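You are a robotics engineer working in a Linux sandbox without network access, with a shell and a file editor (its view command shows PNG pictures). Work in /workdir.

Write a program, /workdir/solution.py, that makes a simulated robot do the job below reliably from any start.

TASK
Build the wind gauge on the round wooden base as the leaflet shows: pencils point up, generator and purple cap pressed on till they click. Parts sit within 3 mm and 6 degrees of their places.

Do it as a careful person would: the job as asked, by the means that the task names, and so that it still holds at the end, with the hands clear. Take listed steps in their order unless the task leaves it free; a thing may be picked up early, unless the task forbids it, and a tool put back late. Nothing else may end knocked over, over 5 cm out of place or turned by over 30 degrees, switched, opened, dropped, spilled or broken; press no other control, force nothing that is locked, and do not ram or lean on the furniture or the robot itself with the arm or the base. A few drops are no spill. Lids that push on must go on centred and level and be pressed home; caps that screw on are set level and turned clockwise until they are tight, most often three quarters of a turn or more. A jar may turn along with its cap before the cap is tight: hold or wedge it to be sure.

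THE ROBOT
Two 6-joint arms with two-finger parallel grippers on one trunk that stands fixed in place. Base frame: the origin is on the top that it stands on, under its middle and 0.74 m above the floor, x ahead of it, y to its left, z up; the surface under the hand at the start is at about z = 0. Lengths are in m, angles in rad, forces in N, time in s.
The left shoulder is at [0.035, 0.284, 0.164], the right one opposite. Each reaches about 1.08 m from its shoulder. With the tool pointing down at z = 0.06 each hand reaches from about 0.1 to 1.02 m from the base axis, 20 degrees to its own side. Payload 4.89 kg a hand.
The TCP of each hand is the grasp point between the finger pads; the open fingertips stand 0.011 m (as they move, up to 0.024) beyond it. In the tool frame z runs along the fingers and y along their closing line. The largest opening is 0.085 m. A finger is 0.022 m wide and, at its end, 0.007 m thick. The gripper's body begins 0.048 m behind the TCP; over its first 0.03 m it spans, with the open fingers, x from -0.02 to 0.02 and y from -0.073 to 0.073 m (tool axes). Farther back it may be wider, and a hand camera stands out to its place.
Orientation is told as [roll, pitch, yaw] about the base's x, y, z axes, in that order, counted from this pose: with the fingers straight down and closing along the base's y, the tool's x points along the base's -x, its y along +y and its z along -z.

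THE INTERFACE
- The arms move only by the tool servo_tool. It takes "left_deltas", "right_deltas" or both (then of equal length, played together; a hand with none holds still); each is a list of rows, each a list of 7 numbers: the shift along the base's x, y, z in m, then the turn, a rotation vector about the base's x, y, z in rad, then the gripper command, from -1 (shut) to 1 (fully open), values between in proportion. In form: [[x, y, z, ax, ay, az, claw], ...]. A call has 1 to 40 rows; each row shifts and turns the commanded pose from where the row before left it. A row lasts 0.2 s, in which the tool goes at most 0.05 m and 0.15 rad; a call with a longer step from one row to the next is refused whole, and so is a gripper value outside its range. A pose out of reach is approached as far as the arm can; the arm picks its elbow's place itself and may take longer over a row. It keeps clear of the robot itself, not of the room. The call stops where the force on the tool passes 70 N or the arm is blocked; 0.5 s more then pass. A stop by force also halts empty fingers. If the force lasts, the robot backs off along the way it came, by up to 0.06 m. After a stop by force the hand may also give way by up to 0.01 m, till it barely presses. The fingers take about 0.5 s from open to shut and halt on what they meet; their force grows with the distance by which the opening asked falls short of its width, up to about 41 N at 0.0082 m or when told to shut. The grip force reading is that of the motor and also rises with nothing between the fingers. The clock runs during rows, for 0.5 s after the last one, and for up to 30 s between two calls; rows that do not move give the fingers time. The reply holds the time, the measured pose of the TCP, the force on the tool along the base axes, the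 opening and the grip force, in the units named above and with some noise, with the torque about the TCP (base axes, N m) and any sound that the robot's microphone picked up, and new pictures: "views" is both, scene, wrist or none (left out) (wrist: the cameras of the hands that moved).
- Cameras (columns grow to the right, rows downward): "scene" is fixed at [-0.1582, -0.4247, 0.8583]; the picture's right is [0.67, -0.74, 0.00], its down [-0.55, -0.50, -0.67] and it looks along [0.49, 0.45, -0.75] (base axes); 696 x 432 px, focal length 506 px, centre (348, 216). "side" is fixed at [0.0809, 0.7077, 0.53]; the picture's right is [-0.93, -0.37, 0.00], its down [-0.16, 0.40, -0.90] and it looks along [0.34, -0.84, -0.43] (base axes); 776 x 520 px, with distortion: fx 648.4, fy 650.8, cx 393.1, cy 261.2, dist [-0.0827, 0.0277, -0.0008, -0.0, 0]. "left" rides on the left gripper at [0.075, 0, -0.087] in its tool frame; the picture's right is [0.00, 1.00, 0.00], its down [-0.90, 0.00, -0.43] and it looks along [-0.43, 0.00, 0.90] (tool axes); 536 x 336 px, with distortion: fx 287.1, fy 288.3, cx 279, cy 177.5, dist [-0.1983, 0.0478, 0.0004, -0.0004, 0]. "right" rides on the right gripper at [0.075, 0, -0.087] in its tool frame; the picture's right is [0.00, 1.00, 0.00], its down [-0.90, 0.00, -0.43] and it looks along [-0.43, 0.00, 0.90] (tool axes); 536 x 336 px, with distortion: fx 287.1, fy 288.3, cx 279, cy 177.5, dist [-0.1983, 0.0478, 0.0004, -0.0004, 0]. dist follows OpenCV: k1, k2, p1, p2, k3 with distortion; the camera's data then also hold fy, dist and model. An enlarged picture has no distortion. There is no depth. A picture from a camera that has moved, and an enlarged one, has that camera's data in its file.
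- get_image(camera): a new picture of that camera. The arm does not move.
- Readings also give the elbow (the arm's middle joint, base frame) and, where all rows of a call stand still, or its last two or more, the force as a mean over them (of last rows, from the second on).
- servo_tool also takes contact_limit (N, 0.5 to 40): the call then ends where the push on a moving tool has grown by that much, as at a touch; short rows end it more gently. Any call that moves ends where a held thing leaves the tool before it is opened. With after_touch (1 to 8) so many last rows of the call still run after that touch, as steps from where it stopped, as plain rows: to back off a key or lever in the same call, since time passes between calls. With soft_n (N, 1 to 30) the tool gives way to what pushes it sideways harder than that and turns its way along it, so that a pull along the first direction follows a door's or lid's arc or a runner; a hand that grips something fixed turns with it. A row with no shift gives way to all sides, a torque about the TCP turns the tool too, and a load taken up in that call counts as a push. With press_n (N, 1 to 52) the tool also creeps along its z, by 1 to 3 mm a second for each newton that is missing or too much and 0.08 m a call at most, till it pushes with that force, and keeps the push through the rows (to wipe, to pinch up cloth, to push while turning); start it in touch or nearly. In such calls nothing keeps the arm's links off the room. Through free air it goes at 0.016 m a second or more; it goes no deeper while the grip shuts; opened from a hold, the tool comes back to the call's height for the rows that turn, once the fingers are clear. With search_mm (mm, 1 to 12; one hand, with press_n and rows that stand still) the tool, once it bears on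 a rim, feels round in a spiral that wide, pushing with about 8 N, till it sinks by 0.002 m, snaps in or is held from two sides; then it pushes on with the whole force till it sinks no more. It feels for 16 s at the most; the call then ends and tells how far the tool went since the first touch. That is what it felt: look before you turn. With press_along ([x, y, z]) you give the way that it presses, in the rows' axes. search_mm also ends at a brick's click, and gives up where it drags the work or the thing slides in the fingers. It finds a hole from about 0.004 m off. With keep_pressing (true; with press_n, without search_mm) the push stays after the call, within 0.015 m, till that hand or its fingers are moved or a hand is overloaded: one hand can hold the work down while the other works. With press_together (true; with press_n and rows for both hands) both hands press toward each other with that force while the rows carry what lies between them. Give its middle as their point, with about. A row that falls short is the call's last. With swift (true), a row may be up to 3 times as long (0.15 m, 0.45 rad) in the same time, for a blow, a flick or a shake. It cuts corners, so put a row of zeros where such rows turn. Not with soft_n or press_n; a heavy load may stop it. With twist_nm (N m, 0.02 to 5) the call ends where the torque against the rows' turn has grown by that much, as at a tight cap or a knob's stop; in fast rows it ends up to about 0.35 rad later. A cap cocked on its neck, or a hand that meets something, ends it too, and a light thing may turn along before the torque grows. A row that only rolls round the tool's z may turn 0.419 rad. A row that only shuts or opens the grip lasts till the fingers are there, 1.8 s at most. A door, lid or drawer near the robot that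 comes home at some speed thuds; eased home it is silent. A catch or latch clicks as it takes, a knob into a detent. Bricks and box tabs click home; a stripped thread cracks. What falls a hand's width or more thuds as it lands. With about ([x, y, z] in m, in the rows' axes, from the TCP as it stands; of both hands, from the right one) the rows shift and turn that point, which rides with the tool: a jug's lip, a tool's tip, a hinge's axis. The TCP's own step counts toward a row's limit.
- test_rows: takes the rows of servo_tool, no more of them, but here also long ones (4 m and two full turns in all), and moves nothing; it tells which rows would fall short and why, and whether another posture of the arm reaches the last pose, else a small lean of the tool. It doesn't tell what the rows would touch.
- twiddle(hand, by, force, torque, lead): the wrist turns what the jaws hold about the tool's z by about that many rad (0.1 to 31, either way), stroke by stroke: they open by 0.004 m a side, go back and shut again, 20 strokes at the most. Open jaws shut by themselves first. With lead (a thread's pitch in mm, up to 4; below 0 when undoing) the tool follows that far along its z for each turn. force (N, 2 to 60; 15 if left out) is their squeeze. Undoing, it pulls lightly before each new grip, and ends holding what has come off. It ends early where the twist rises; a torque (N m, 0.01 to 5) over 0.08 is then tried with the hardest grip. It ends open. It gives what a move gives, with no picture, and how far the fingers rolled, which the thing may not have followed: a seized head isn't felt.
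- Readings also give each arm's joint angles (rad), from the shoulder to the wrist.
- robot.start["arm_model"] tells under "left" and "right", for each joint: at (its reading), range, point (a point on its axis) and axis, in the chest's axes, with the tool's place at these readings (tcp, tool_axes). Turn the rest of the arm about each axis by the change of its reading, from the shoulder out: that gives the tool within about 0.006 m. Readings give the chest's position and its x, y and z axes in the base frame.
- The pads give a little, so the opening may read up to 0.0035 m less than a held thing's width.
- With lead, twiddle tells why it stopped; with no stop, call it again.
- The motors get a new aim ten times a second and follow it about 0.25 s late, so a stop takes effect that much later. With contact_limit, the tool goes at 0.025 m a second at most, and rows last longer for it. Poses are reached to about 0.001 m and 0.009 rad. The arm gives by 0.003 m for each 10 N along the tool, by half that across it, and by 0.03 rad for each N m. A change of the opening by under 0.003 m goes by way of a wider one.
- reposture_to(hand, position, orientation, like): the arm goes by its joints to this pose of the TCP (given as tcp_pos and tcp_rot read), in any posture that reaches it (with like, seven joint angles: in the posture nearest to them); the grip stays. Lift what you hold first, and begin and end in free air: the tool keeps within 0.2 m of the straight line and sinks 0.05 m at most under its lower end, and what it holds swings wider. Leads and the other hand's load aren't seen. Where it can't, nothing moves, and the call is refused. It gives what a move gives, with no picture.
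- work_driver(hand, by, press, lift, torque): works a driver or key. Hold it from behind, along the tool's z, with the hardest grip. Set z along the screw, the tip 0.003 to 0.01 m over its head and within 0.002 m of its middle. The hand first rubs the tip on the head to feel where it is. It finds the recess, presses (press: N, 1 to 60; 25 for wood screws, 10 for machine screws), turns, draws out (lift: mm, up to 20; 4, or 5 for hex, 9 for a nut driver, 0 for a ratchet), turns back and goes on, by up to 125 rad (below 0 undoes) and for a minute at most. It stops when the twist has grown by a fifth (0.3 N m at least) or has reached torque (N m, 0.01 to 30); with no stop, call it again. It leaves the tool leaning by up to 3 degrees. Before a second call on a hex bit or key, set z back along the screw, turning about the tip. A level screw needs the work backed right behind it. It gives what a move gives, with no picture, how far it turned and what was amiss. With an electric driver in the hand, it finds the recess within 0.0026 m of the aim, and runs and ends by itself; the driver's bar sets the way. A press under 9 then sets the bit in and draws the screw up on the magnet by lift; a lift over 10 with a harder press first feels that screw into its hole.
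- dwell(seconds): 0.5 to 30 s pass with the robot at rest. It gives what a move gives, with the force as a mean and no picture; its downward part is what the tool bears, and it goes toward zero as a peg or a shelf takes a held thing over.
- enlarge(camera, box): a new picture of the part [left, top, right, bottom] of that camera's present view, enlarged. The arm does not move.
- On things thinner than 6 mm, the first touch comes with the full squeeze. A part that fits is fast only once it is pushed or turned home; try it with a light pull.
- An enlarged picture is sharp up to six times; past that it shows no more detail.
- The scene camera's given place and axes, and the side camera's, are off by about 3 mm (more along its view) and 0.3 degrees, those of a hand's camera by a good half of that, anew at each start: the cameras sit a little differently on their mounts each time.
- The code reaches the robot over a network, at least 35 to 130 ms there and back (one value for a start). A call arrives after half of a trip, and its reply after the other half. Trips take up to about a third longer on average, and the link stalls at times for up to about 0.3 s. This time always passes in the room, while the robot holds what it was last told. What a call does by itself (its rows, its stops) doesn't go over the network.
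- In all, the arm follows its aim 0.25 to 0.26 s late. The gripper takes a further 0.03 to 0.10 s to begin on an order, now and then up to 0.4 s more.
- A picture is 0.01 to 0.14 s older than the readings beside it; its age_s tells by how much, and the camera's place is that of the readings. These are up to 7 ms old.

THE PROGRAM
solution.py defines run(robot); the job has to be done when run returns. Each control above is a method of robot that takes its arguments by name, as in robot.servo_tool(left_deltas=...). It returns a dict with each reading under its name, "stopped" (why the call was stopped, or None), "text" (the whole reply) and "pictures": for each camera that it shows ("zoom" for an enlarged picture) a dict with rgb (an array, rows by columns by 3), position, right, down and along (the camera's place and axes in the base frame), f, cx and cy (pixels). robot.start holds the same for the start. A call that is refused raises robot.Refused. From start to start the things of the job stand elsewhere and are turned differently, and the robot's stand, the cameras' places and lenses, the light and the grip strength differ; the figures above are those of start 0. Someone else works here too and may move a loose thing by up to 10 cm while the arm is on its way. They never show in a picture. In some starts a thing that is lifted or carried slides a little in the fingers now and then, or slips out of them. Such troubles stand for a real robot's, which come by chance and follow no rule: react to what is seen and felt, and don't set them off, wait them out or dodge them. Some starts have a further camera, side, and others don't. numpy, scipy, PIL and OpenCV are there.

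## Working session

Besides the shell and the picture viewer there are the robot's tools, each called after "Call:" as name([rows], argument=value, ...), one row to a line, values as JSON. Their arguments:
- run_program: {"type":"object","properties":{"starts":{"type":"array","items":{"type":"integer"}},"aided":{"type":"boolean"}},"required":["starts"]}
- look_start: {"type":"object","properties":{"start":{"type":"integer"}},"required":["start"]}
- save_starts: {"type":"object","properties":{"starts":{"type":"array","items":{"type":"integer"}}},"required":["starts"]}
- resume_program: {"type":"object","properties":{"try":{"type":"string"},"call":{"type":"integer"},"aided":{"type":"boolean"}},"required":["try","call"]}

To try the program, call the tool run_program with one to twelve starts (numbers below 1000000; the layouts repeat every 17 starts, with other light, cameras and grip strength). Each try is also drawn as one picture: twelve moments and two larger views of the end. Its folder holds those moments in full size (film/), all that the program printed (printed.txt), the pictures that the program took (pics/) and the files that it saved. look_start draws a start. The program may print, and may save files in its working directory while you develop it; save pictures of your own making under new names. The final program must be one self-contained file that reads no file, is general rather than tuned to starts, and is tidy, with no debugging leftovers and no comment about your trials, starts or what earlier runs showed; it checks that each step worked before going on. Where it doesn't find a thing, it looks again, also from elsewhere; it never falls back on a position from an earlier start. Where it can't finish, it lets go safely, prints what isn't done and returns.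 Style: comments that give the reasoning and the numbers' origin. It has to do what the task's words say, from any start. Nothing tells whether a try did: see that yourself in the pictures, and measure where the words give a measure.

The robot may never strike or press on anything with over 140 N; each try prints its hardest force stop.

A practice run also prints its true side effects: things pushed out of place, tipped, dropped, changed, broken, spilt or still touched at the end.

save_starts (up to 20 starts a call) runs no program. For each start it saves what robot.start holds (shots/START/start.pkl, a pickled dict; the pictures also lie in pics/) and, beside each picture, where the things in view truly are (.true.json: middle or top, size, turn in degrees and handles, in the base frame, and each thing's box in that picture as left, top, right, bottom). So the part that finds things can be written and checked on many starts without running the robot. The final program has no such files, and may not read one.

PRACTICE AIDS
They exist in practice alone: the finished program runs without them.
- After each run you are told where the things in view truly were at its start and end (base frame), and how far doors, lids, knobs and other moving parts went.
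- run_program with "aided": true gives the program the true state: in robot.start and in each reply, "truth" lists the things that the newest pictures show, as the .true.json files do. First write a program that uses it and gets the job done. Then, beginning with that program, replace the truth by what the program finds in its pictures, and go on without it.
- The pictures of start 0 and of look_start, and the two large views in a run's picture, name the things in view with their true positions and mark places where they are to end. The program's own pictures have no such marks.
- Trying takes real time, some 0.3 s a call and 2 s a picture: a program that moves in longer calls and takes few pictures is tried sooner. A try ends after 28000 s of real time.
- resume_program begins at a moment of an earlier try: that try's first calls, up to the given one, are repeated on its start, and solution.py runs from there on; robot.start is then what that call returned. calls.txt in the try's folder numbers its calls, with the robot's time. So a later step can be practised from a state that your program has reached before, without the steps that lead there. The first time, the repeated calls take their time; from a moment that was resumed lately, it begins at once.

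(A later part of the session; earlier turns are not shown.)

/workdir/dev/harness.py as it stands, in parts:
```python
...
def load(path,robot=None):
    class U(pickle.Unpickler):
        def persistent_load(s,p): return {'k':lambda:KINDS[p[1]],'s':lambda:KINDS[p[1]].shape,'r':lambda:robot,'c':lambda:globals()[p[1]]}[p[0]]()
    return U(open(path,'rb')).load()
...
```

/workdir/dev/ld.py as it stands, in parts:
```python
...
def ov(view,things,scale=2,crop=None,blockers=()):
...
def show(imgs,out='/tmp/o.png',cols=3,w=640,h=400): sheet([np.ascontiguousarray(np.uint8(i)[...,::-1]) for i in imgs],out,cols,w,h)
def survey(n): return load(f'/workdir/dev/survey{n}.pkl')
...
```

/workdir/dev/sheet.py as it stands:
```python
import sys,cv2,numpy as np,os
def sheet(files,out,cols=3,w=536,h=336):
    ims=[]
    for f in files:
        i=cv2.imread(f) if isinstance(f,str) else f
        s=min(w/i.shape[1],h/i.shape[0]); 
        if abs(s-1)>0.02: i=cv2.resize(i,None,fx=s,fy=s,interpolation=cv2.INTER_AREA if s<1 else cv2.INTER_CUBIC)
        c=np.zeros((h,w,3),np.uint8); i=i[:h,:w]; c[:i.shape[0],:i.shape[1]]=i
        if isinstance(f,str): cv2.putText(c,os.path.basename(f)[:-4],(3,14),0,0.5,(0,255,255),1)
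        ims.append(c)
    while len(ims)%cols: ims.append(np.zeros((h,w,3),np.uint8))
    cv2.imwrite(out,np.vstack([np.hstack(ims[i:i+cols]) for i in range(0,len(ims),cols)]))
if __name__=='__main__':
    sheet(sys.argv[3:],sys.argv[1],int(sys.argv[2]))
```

```bash
cd /workdir && for f in dev/aid.py dev/harness.py dev/t_aid.py dev/t_survey.py dev/ld.py dev/e_id.py dev/build.sh dev/py; do echo "## $f"; cat $f; done; ls dev runs shots
```

```text
## dev/aid.py

def world_from_truth(truth):
    w=World()
    b=[t for t in truth if t['name']=='tower base']
    if b: w.foot=np.array([*b[0]['centre'][:2],0])
    else:
        p=min([t['centre'] for t in truth if t['name']=='half pencil']); w.foot=np.array([p[0]+0.065,p[1]-0.115,0])
    o=shift(*w.foot[:2],MAT_TOP)
    w.leaflet=(shift(*w.foot)@shift(0.165,0,0)@turn(Y,30*DEG)@shift(0.05,0,0.15),np.array([0.05,0.31,0.16]))
    w.base=Thing(BASE,o@turn(Z,-90*DEG)); w.things=[w.base,Thing(STOPS,w.base.pose)]
    for x in(-.065,-.01,.045): w.things+=[Thing(HOLDER,o@shift(x,.115)),Thing(PEG,o@shift(x,.17))]
    for y in(-.112,-.17,-.228,-.286): w.things+=[Thing(STAND,o@shift(-.008,y))]
    K={'half pencil':PENCIL,'spacer sleeve':SLEEVE,'tower deck':DECK,'rotor hub':HUB,'wind scoop':SCOOP,'locking disc':DISC,'small generator':GENERATOR,'spindle cap':CAP}
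    red=True
    for t in truth:
        if t['name'] in K:
            k=K[t['name']]; P=shift(*t['centre'])@turn(Z,t['yaw']*DEG)
            if k is SCOOP: P=P@turn(Y,-10*DEG)@turn(X,90*DEG)
            w.things.append(Thing(k,P@shift(*-k.shape.middle),'red' if k is SCOOP and red else None))
            if k is SCOOP: red=False
    return w
## dev/harness.py

import pickle,time,sys,io,traceback,os
LOG=open('log.txt','w',buffering=1)
def log(*a): print(*a,file=LOG)
np.set_printoptions(precision=2,suppress=True,linewidth=200)
KINDS={k.name:k for k in [BASE,HOLDER,PEG,STAND,STOPS,*PARTS]}
class Proxy:
    def __init__(s,robot,n0=0): s._r=robot; s.start=robot.start; s.Refused=robot.Refused; s.n=n0; s.pics=0; s.t=0; s.truth={}
    def __getattr__(s,name):
        f=getattr(s._r,name)
        def call(**kw):
            t=time.time(); r=f(**kw); s.t+=time.time()-t
            s.n+=1
            if name=='enlarge': s.pics+=1; s.truth=r.get('truth')
            elif name=='servo_tool':
                h='left' if 'left_deltas' in kw else 'right'; rows=np.array(kw[h+'_deltas'])
                o={k:v for k,v in kw.items() if 'deltas' not in k and k!='press_along'}
                log(f"   #{s.n} t{r['time']} {h[0]} {len(rows)}r d{rows[:,:3].sum(0)*1000} c{rows[-1,6]:.2f} {o} -> {np.array(r[h+'_tcp_pos'])*1000} F{r.get(h+'_mean force',r[h+'_ft_force'])} op{r[h+'_opening']*1000:.1f}",r['stopped'] or '')
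            if 'text' in r and name!='enlarge':
                extra=[l for l in r['text'].split('\n') if not l.startswith(('time','left_','right_','chest','left joints','right joints','truth'))]
                if extra: log('      TEXT',extra,[k for k in r if not k.startswith(('left','right','chest')) and k not in('time','text','pictures','stopped','truth')])
            return r
        return call
class Pk(pickle.Pickler):
    def persistent_id(s,o):
        if isinstance(o,Kind): return ('k',o.name)
        if isinstance(o,Shape): return ('s',[k.name for k in KINDS.values() if k.shape is o][0])
        if isinstance(o,Proxy): return ('r',0)
        if isinstance(o,type) and o.__name__ in globals() and globals()[o.__name__] is o and o.__module__==Kind.__module__: return ('c',o.__name__)
def save(obj,path):
    with open(path,'wb') as f: Pk(f).dump(obj)
def load(path,robot=None):
    class U(pickle.Unpickler):
        def persistent_load(s,p): return {'k':lambda:KINDS[p[1]],'s':lambda:KINDS[p[1]].shape,'r':lambda:robot,'c':lambda:globals()[p[1]]}[p[0]]()
    return U(open(path,'rb')).load()
View.__getstate__=lambda s:{k:(np.uint8(v) if k=='rgb' else v) for k,v in s.__dict__.items() if k in('rgb','hand','arms','told','camera','focal','centre')}
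View.__setstate__=lambda s,d:s.__dict__.update({**d,'rgb':np.float32(d['rgb'])})
def d6(a,b): d=difference(a,b); return np.r_[d[:3]/MM,d[3:]/DEG]
def overlay(view,shape,pose,blockers):
    pts,tg=view.edges_of(shape,pose,blockers); img=cv2.resize(np.uint8(view.rgb),None,fx=2,fy=2,interpolation=cv2.INTER_CUBIC)
    if len(pts):
        for p,q in zip(view.project(carry(pose,pts))[0],support(shape,pose,[view],blockers)[0]):
            cv2.circle(img,tuple(np.int32(((p+0.5)*2-0.5)*16)),14,(255,0,255) if q<0.4 else (0,255,0),-1,cv2.LINE_AA,4)
    return img
CUR={}
def wrap(cls,name,after=None,before=None):
    f=getattr(cls,name)
    def g(s,*a,**k):
        if before: before(s,*a,**k)
        else: log(' >',name)
        r=f(s,*a,**k)
        if after: after(r,s,*a,**k)
        return r
    setattr(cls,name,g)
def _refit(r,s,thing,views,*a,**k):
    n=CUR['robot'].n; CUR['k']=CUR.get('k',0)+1; tag=f"fit{n:03d}_{CUR['k']}_{thing.kind.name}"
    log(f"   {tag} moved{d6(CUR['p'],thing.pose)} at{thing.pose[:3,3]*1000} tilt{np.degrees(angle_between(thing.pose[:3,2],Z)):.1f} sc{np.array(r)}")
    bl=s.world.near(thing.middle,0.12,[thing])
    cv2.imwrite(tag+'.jpg',np.hstack([cv2.resize(overlay(v,thing.shape,thing.pose,bl),(804,498),interpolation=cv2.INTER_AREA) for v in views])[...,::-1])
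    save((thing.kind,CUR['p'],thing.pose,views,a,k,bl),tag+'.pkl')
wrap(Eyes,'refit',_refit,lambda s,t,*a,**k:CUR.update(p=t.pose))
for _n in ('inspect','pick','close_on','let_go','hand_over','bring','take_aim','insert','check'):
    if hasattr(Builder,_n): wrap(Builder,_n)
def desc(h):
    T=h.tool; return f"{h.hand} w{h.grip.width/MM:.0f} lean{np.degrees(angle_between(T[:3,2],-Z)):.0f} az{np.degrees(heading(T[:3,0])):.0f} tip{carry(h.in_part,[0,0,tip_reach(h.grip.width)])/MM} gap{h.gap/MM:.0f} so{h.standoff} c{h.cost:.1f}+{h.grip.cost(h.depth):.1f}"
_plan=plan_grips
def plan_grips(*a,**k):
    t=time.time(); c,holds=_plan(*a,**k); log(f' plan {c:.1f} {time.time()-t:.1f}s')
    for h in holds or []: log('    ',desc(h))
    return c,holds
## dev/t_aid.py

RESUME='/workdir/runs/013_start0/ck_142.pkl'
STOP=15
def run(robot):
    t0=time.time()
    if RESUME:
        p=Proxy(robot,int(RESUME.split('_')[-1][:-4])); b,p.start=load(RESUME,p); b.rig.reading={**b.rig.reading,**robot.start}; CUR['robot']=p
    else:
        p=Proxy(robot); CUR['robot']=p; b=Builder(p); w=world_from_truth(robot.start['truth']); b.world.__dict__.update(w.__dict__)
        log('cal',np.array(b.eyes.calibrate(w.base)),w.base.pose[:3,3]*1000,[d6(np.eye(4),e) for e in b.rig.mount_errors.values()])
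        b.steps=leaflet_steps(w.base)
    try:
        for step in b.steps[:STOP]:
            if step.part: continue
            save((b,p.start),f'ck_{p.n}.pkl'); log('=====',step.title,'call',p.n,'pics',p.pics,'real',round(time.time()-t0),'in calls',round(p.t))
            b.attempt(step)
        save((b,p.start),f'ck_{p.n}.pkl')
    except Exception: traceback.print_exc(file=sys.stdout); traceback.print_exc(file=LOG)
    log('end call',p.n,'pics',p.pics,'real',round(time.time()-t0),'in calls',round(p.t))
## dev/t_survey.py

def run(robot):
    t0=time.time(); p=Proxy(robot); CUR['robot']=p; b=Builder(p); w=b.world; truth={(t['name'],tuple(t['centre'])):t for t in robot.start['truth'] if 'centre' in t}
    w.foot=base_sightings(robot.start['pictures'].values())[0]
    tb=[t for t in robot.start['truth'] if t['name']=='tower base']
    if tb: f=tb[0]['centre'][:2]
    else: q=min([t['centre'] for t in robot.start['truth'] if t['name']=='half pencil']); f=q[0]+0.065,q[1]-0.115
    base=Thing(BASE,shift(*f,MAT_TOP)@turn(Z,-90*DEG)); w.things=[base]
    allv=[]; snap=b.rig.snap
    def snap2(*a): v=snap(*a); allv.append(v); return v
    b.rig.snap=snap2
    out=[]
    try:
        log('cal',np.array(b.eyes.calibrate(base)),base.pose[:3,3]*1000,[d6(np.eye(4),e) for e in b.rig.mount_errors.values()])
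        out=[('cal',v) for v in allv]
        log('=====','call',p.n,'pics',p.pics,'real',round(time.time()-t0),'in calls',round(p.t))
        w.foot=base.pose[:3,3]*(1,1,0); done=set()
        for v in b.eyes.scan(w.work_area()):
            out.append(('wide',v)); truth.update({(t['name'],tuple(t['centre'])):t for t in p.truth or [] if 'centre' in t})
            for k,t in list(truth.items()):
                c=np.array([t['centre']])
                if k[0] in('spacer sleeve','tower deck','rotor hub','wind scoop','locking disc','small generator','spindle cap','half pencil') and k not in done and v.shows(c)[0] and in_field(v.camera,c)[0]:
                    done.add(k); out.append((k,b.rig.snap(v.hand,points_round(c[0],0.055))))
    except Exception: traceback.print_exc(file=sys.stdout)
    save((out,list(truth.values()),base.pose,b.rig.mount_errors),'survey.pkl')
    log('end call',p.n,'pics',p.pics,'real',round(time.time()-t0),'in calls',round(p.t))
## dev/ld.py
import sys,pickle,time,glob
sys.path.insert(0,'/workdir/dev')
import os
_cwd=os.getcwd(); os.chdir('/tmp')
exec(compile(open('/workdir/dev/lib.py').read()+open('/workdir/dev/harness.py').read().split("CUR={}")[0],'/workdir/dev/lib.py','exec'))
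os.chdir(_cwd)
from sheet import sheet
def ov(view,things,scale=2,crop=None,blockers=()):
    img=cv2.resize(np.uint8(view.rgb),None,fx=scale,fy=scale,interpolation=cv2.INTER_CUBIC); allp=[]
    for shape,pose in things:
        pts,tg=view.edges_of(shape,pose,blockers)
        if not len(pts): continue
        px=view.project(carry(pose,pts))[0]; allp.append(px)
        for p,q in zip(px,support(shape,pose,[view],blockers)[0]):
            cv2.circle(img,tuple(np.int32(((p+0.5)*scale-0.5)*16)),14,(255,0,255) if q<0.4 else (0,255,0),-1,cv2.LINE_AA,4)
    if crop and allp:
        allp=np.concatenate(allp); lo=np.maximum((allp.min(0)-crop)*scale,0).astype(int); hi=((allp.max(0)+crop)*scale).astype(int)
        img=img[lo[1]:hi[1],lo[0]:hi[0]]
    return img
def show(imgs,out='/tmp/o.png',cols=3,w=640,h=400): sheet([np.ascontiguousarray(np.uint8(i)[...,::-1]) for i in imgs],out,cols,w,h)
def survey(n): return load(f'/workdir/dev/survey{n}.pkl')
SURVEYS=[1,2,4,5,6,7,8,10,11,12,14,15,16]
## dev/e_id.py
from ld import *
K={'half pencil':PENCIL,'spacer sleeve':SLEEVE,'tower deck':DECK,'rotor hub':HUB,'wind scoop':SCOOP,'locking disc':DISC,'small generator':GENERATOR,'spindle cap':CAP}
def fixtures(pose):
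    o=shift(*pose[:2,3],MAT_TOP); T=[Thing(BASE,pose),Thing(STOPS,pose)]
    for x in(-.065,-.01,.045): T+=[Thing(HOLDER,o@shift(x,.115)),Thing(PEG,o@shift(x,.17))]
    for y in(-.112,-.17,-.228,-.286): T+=[Thing(STAND,o@shift(-.008,y))]
    return T
rng=np.random.default_rng(0); res=[]
for n in map(int,sys.argv[1:]):
    out,truth,pose,err=survey(n); w=World(); w.foot=pose[:3,3]*(1,1,0); w.things=fixtures(pose)
    for t,v in out:
        if isinstance(t,str): continue
        k=K[t[0]]; c=np.array(t[1]); t0=time.time()
        h=w.heights(c)[0]; h=h if h<0.02 else 0
        spot=v.on_level(v.project(c+rng.normal(0,3*MM,3))[0],h)
        G=guesses(k,v,spot,12*MM); t1=time.time(); bl=w.near(c,0.1)
        F=[fit(k.shape,g,[v],1.5*MM,stiffness((0.01,0.01,0.003),0.3),bl) for g in G]
        S=[support(k.shape,f,[v],bl)[0] for f in F]; ev=[np.sum(s-0.35) for s in S]; i=int(np.argmax(ev))
        e=(carry(F[i],k.shape.middle)-c)*1000
        print(n,k.name,'rank',i,'err',e,'sup%.2f n%d ev%.0f'%(S[i].mean(),len(S[i]),ev[i]),'t%.1f %.1f'%(t1-t0,time.time()-t1),'BAD' if length(e)>4 else '')
        res.append((n,k,v,F[i],length(e)))
save(res,f'/tmp/id{sys.argv[1]}.pkl')
## dev/build.sh
#!/bin/bash
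# usage: build.sh [dev tail]  -> solution.py ; also lib.py (importable)
cd /workdir; cat src/*.py > dev/lib.py
if [ -n "$1" ]; then cat src/*.py "$@" > solution.py; else cat src/*.py > solution.py; fi
## dev/py
#!/bin/bash
cd /workdir; PYTHONPATH=/workdir/dev:$PYTHONPATH OMP_NUM_THREADS=1 OPENBLAS_NUM_THREADS=1 exec python "$@"
dev:
aid.py
anlog.py
base.py
build.sh
dimfit.py
e_id.py
err10.pkl
harness.py
ld.py
lib.py
makers.py
meas.py
py
sheet.py
survey1.pkl
survey10.pkl
survey11.pkl
survey12.pkl
survey14.pkl
survey15.pkl
survey16.pkl
survey2.pkl
survey4.pkl
survey5.pkl
survey6.pkl
survey7.pkl
survey8.pkl
t_aid.py
t_collect.py
t_ctl.py
t_probe.py
t_survey.py

runs:
002_start1
003_start0
004_start0
005_start0
006_start0
007_start0
008_start0
009_start0
010_start0
011_start0
012_start0
013_start0
014_start0
015_start1
015_start11
015_start14
016_start1
016_start10
016_start11
016_start12
016_start15
016_start16
016_start2
016_start4
016_start5
016_start6
016_start7
016_start8
017_start0
017_start9

shots:
0
1
10
11
12
13
14
15
16
2
3
4
5
6
7
8
9
```

```bash
cd /workdir && cat > dev/e_v1.py <<'EOF'
from ld import *
res=load('/tmp/id1.pkl')+load('/tmp/id8.pkl')
import collections
c=collections.Counter((r[1].name,r[4]>4) for r in res); print(sorted(c.items()))
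bad=[r for r in res if r[4]>4]
rng=np.random.default_rng(1); rng.shuffle(bad)
show([ov(v,[(k.shape,p)]) for n,k,v,p,e in bad[:16]],cols=4,w=480,h=300)
print([(n,k.name,round(e)) for n,k,v,p,e in bad[:16]])
EOF
ls /tmp/id*.pkl; dev/build.sh; dev/py dev/e_v1.py
```

```text
/tmp/id1.pkl
/tmp/id8.pkl
[(('cap', np.False_), 11), (('cap', np.True_), 2), (('deck', np.False_), 3), (('deck', np.True_), 10), (('disc', np.False_), 12), (('disc', np.True_), 1), (('generator', np.False_), 10), (('generator', np.True_), 3), (('hub', np.False_), 13), (('pencil', np.False_), 4), (('pencil', np.True_), 35), (('scoop', np.False_), 19), (('scoop', np.True_), 33), (('sleeve', np.False_), 28), (('sleeve', np.True_), 11)]
[(7, 'pencil', 27), (2, 'pencil', 10), (11, 'scoop', 5), (15, 'generator', 4), (4, 'pencil', 6), (8, 'scoop', 4), (15, 'scoop', 8), (8, 'deck', 44), (10, 'pencil', 21), (7, 'pencil', 23), (11, 'scoop', 12), (16, 'scoop', 16), (10, 'deck', 13), (4, 'sleeve', 22), (2, 'scoop', 4), (2, 'deck', 9)]
```

View /tmp/o.png

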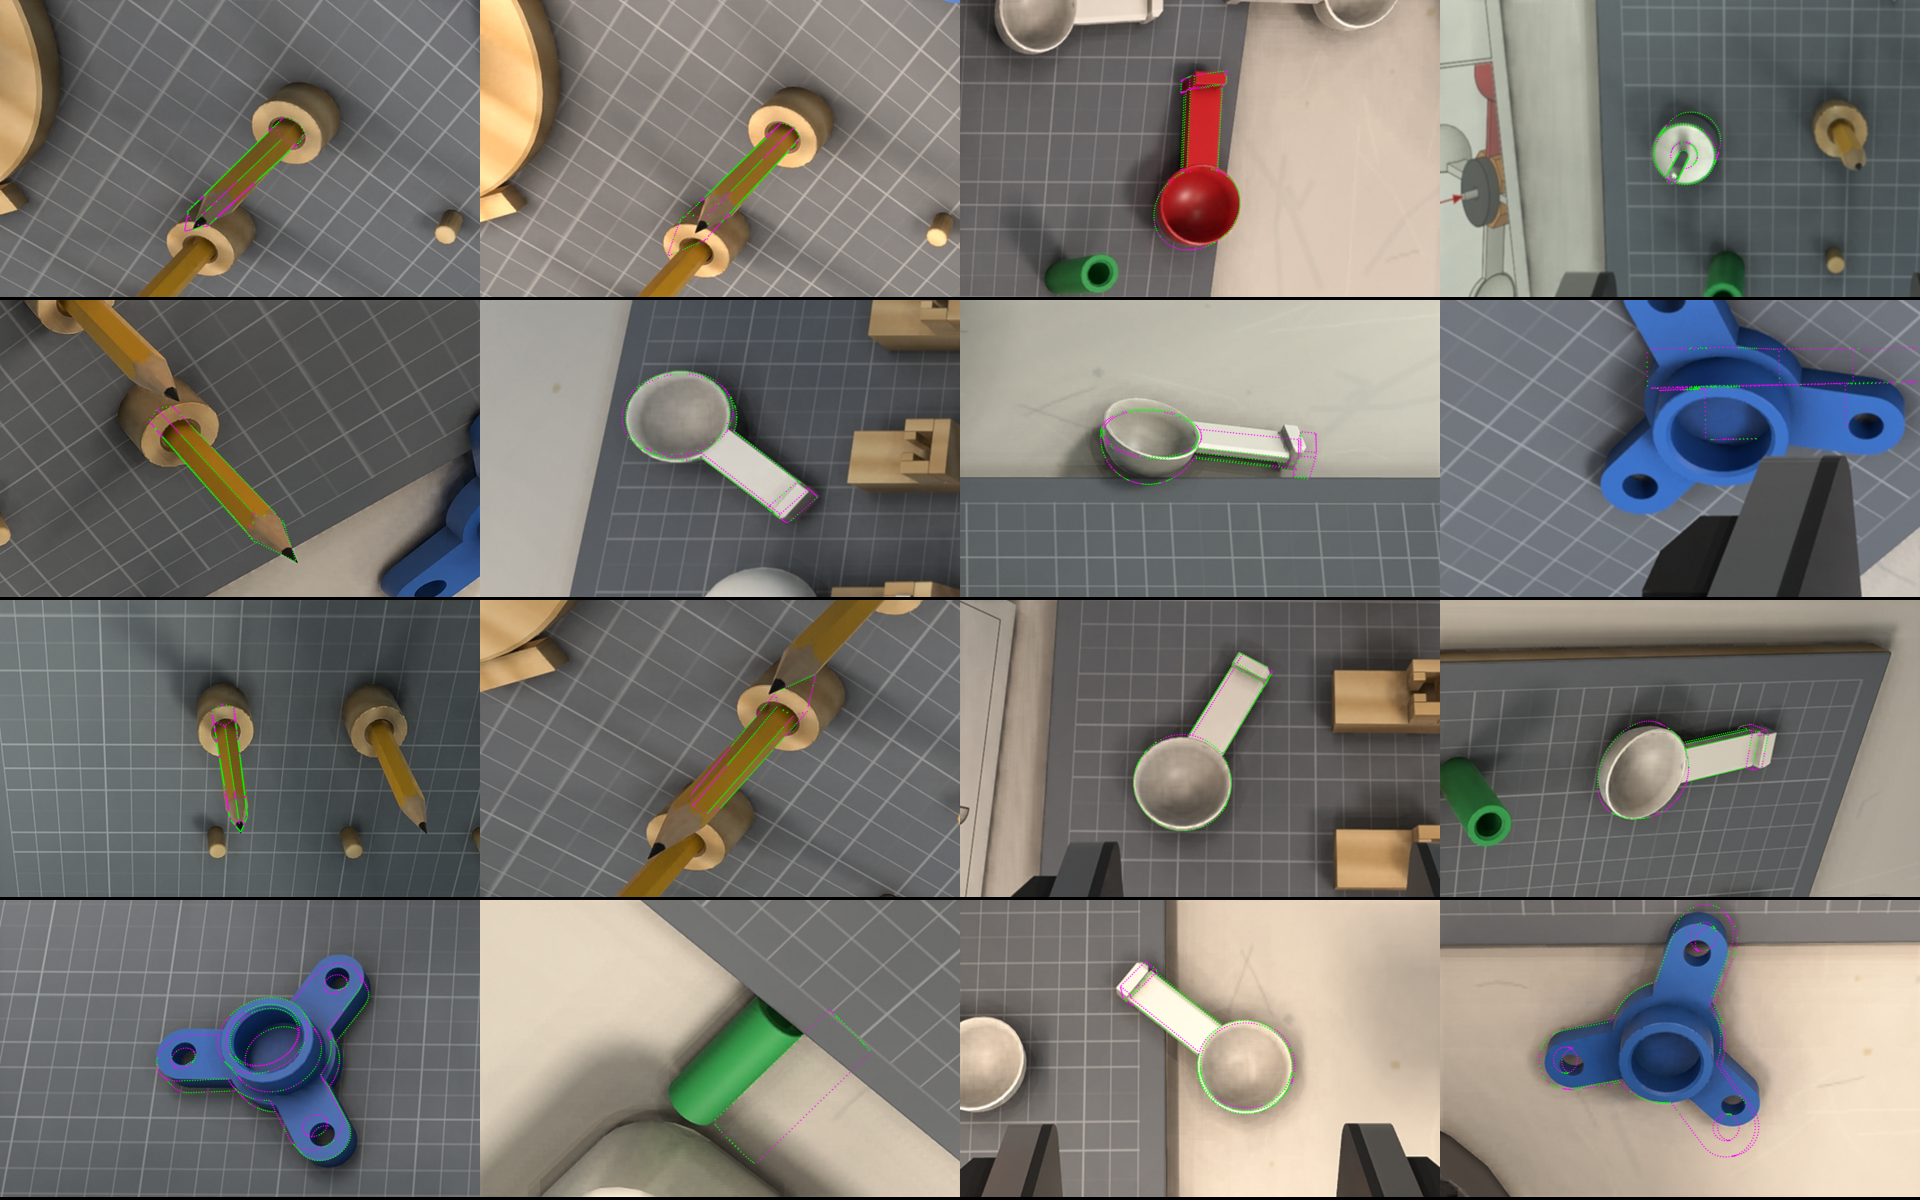

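```bash
cd /workdir && cat > dev/e_v2.py <<'EOF'
from ld import *
n=int(sys.argv[1])
out,truth,pose,err=survey(n)
show([v.rgb for t,v in out if t=='wide'],cols=4,w=536,h=332)
print([(t['name'],np.round(t['centre'],3).tolist()) for t in truth])
EOF
dev/py dev/e_v2.py 10
```

```text
[('half pencil', [0.27, 0.32, 0.056]), ('spacer sleeve', [0.187, 0.373, 0.02]), ('half pencil', [0.325, 0.32, 0.056]), ('spacer sleeve', [0.164, 0.291, 0.007]), ('half pencil', [0.38, 0.32, 0.056]), ('spacer sleeve', [0.217, 0.226, 0.032]), ('tower deck', [0.334, 0.463, 0.022]), ('rotor hub', [0.272, -0.04, 0.021]), ('wind scoop', [0.368, -0.006, 0.019]), ('wind scoop', [0.152, -0.108, 0.011]), ('wind scoop', [0.134, 0.011, 0.007]), ('wind scoop', [0.231, 0.156, 0.019]), ('locking disc', [0.44, 0.064, 0.016]), ('small generator', [0.16, 0.11, 0.031]), ('spindle cap', [0.313, 0.05, 0.02]), ('wind gauge leaflet', [0.604, 0.14, 0.133]), ('tower base', [0.335, 0.205, 0.028]), ('pink wiping cloth', [0.276, 0.708, 0.026])]
```

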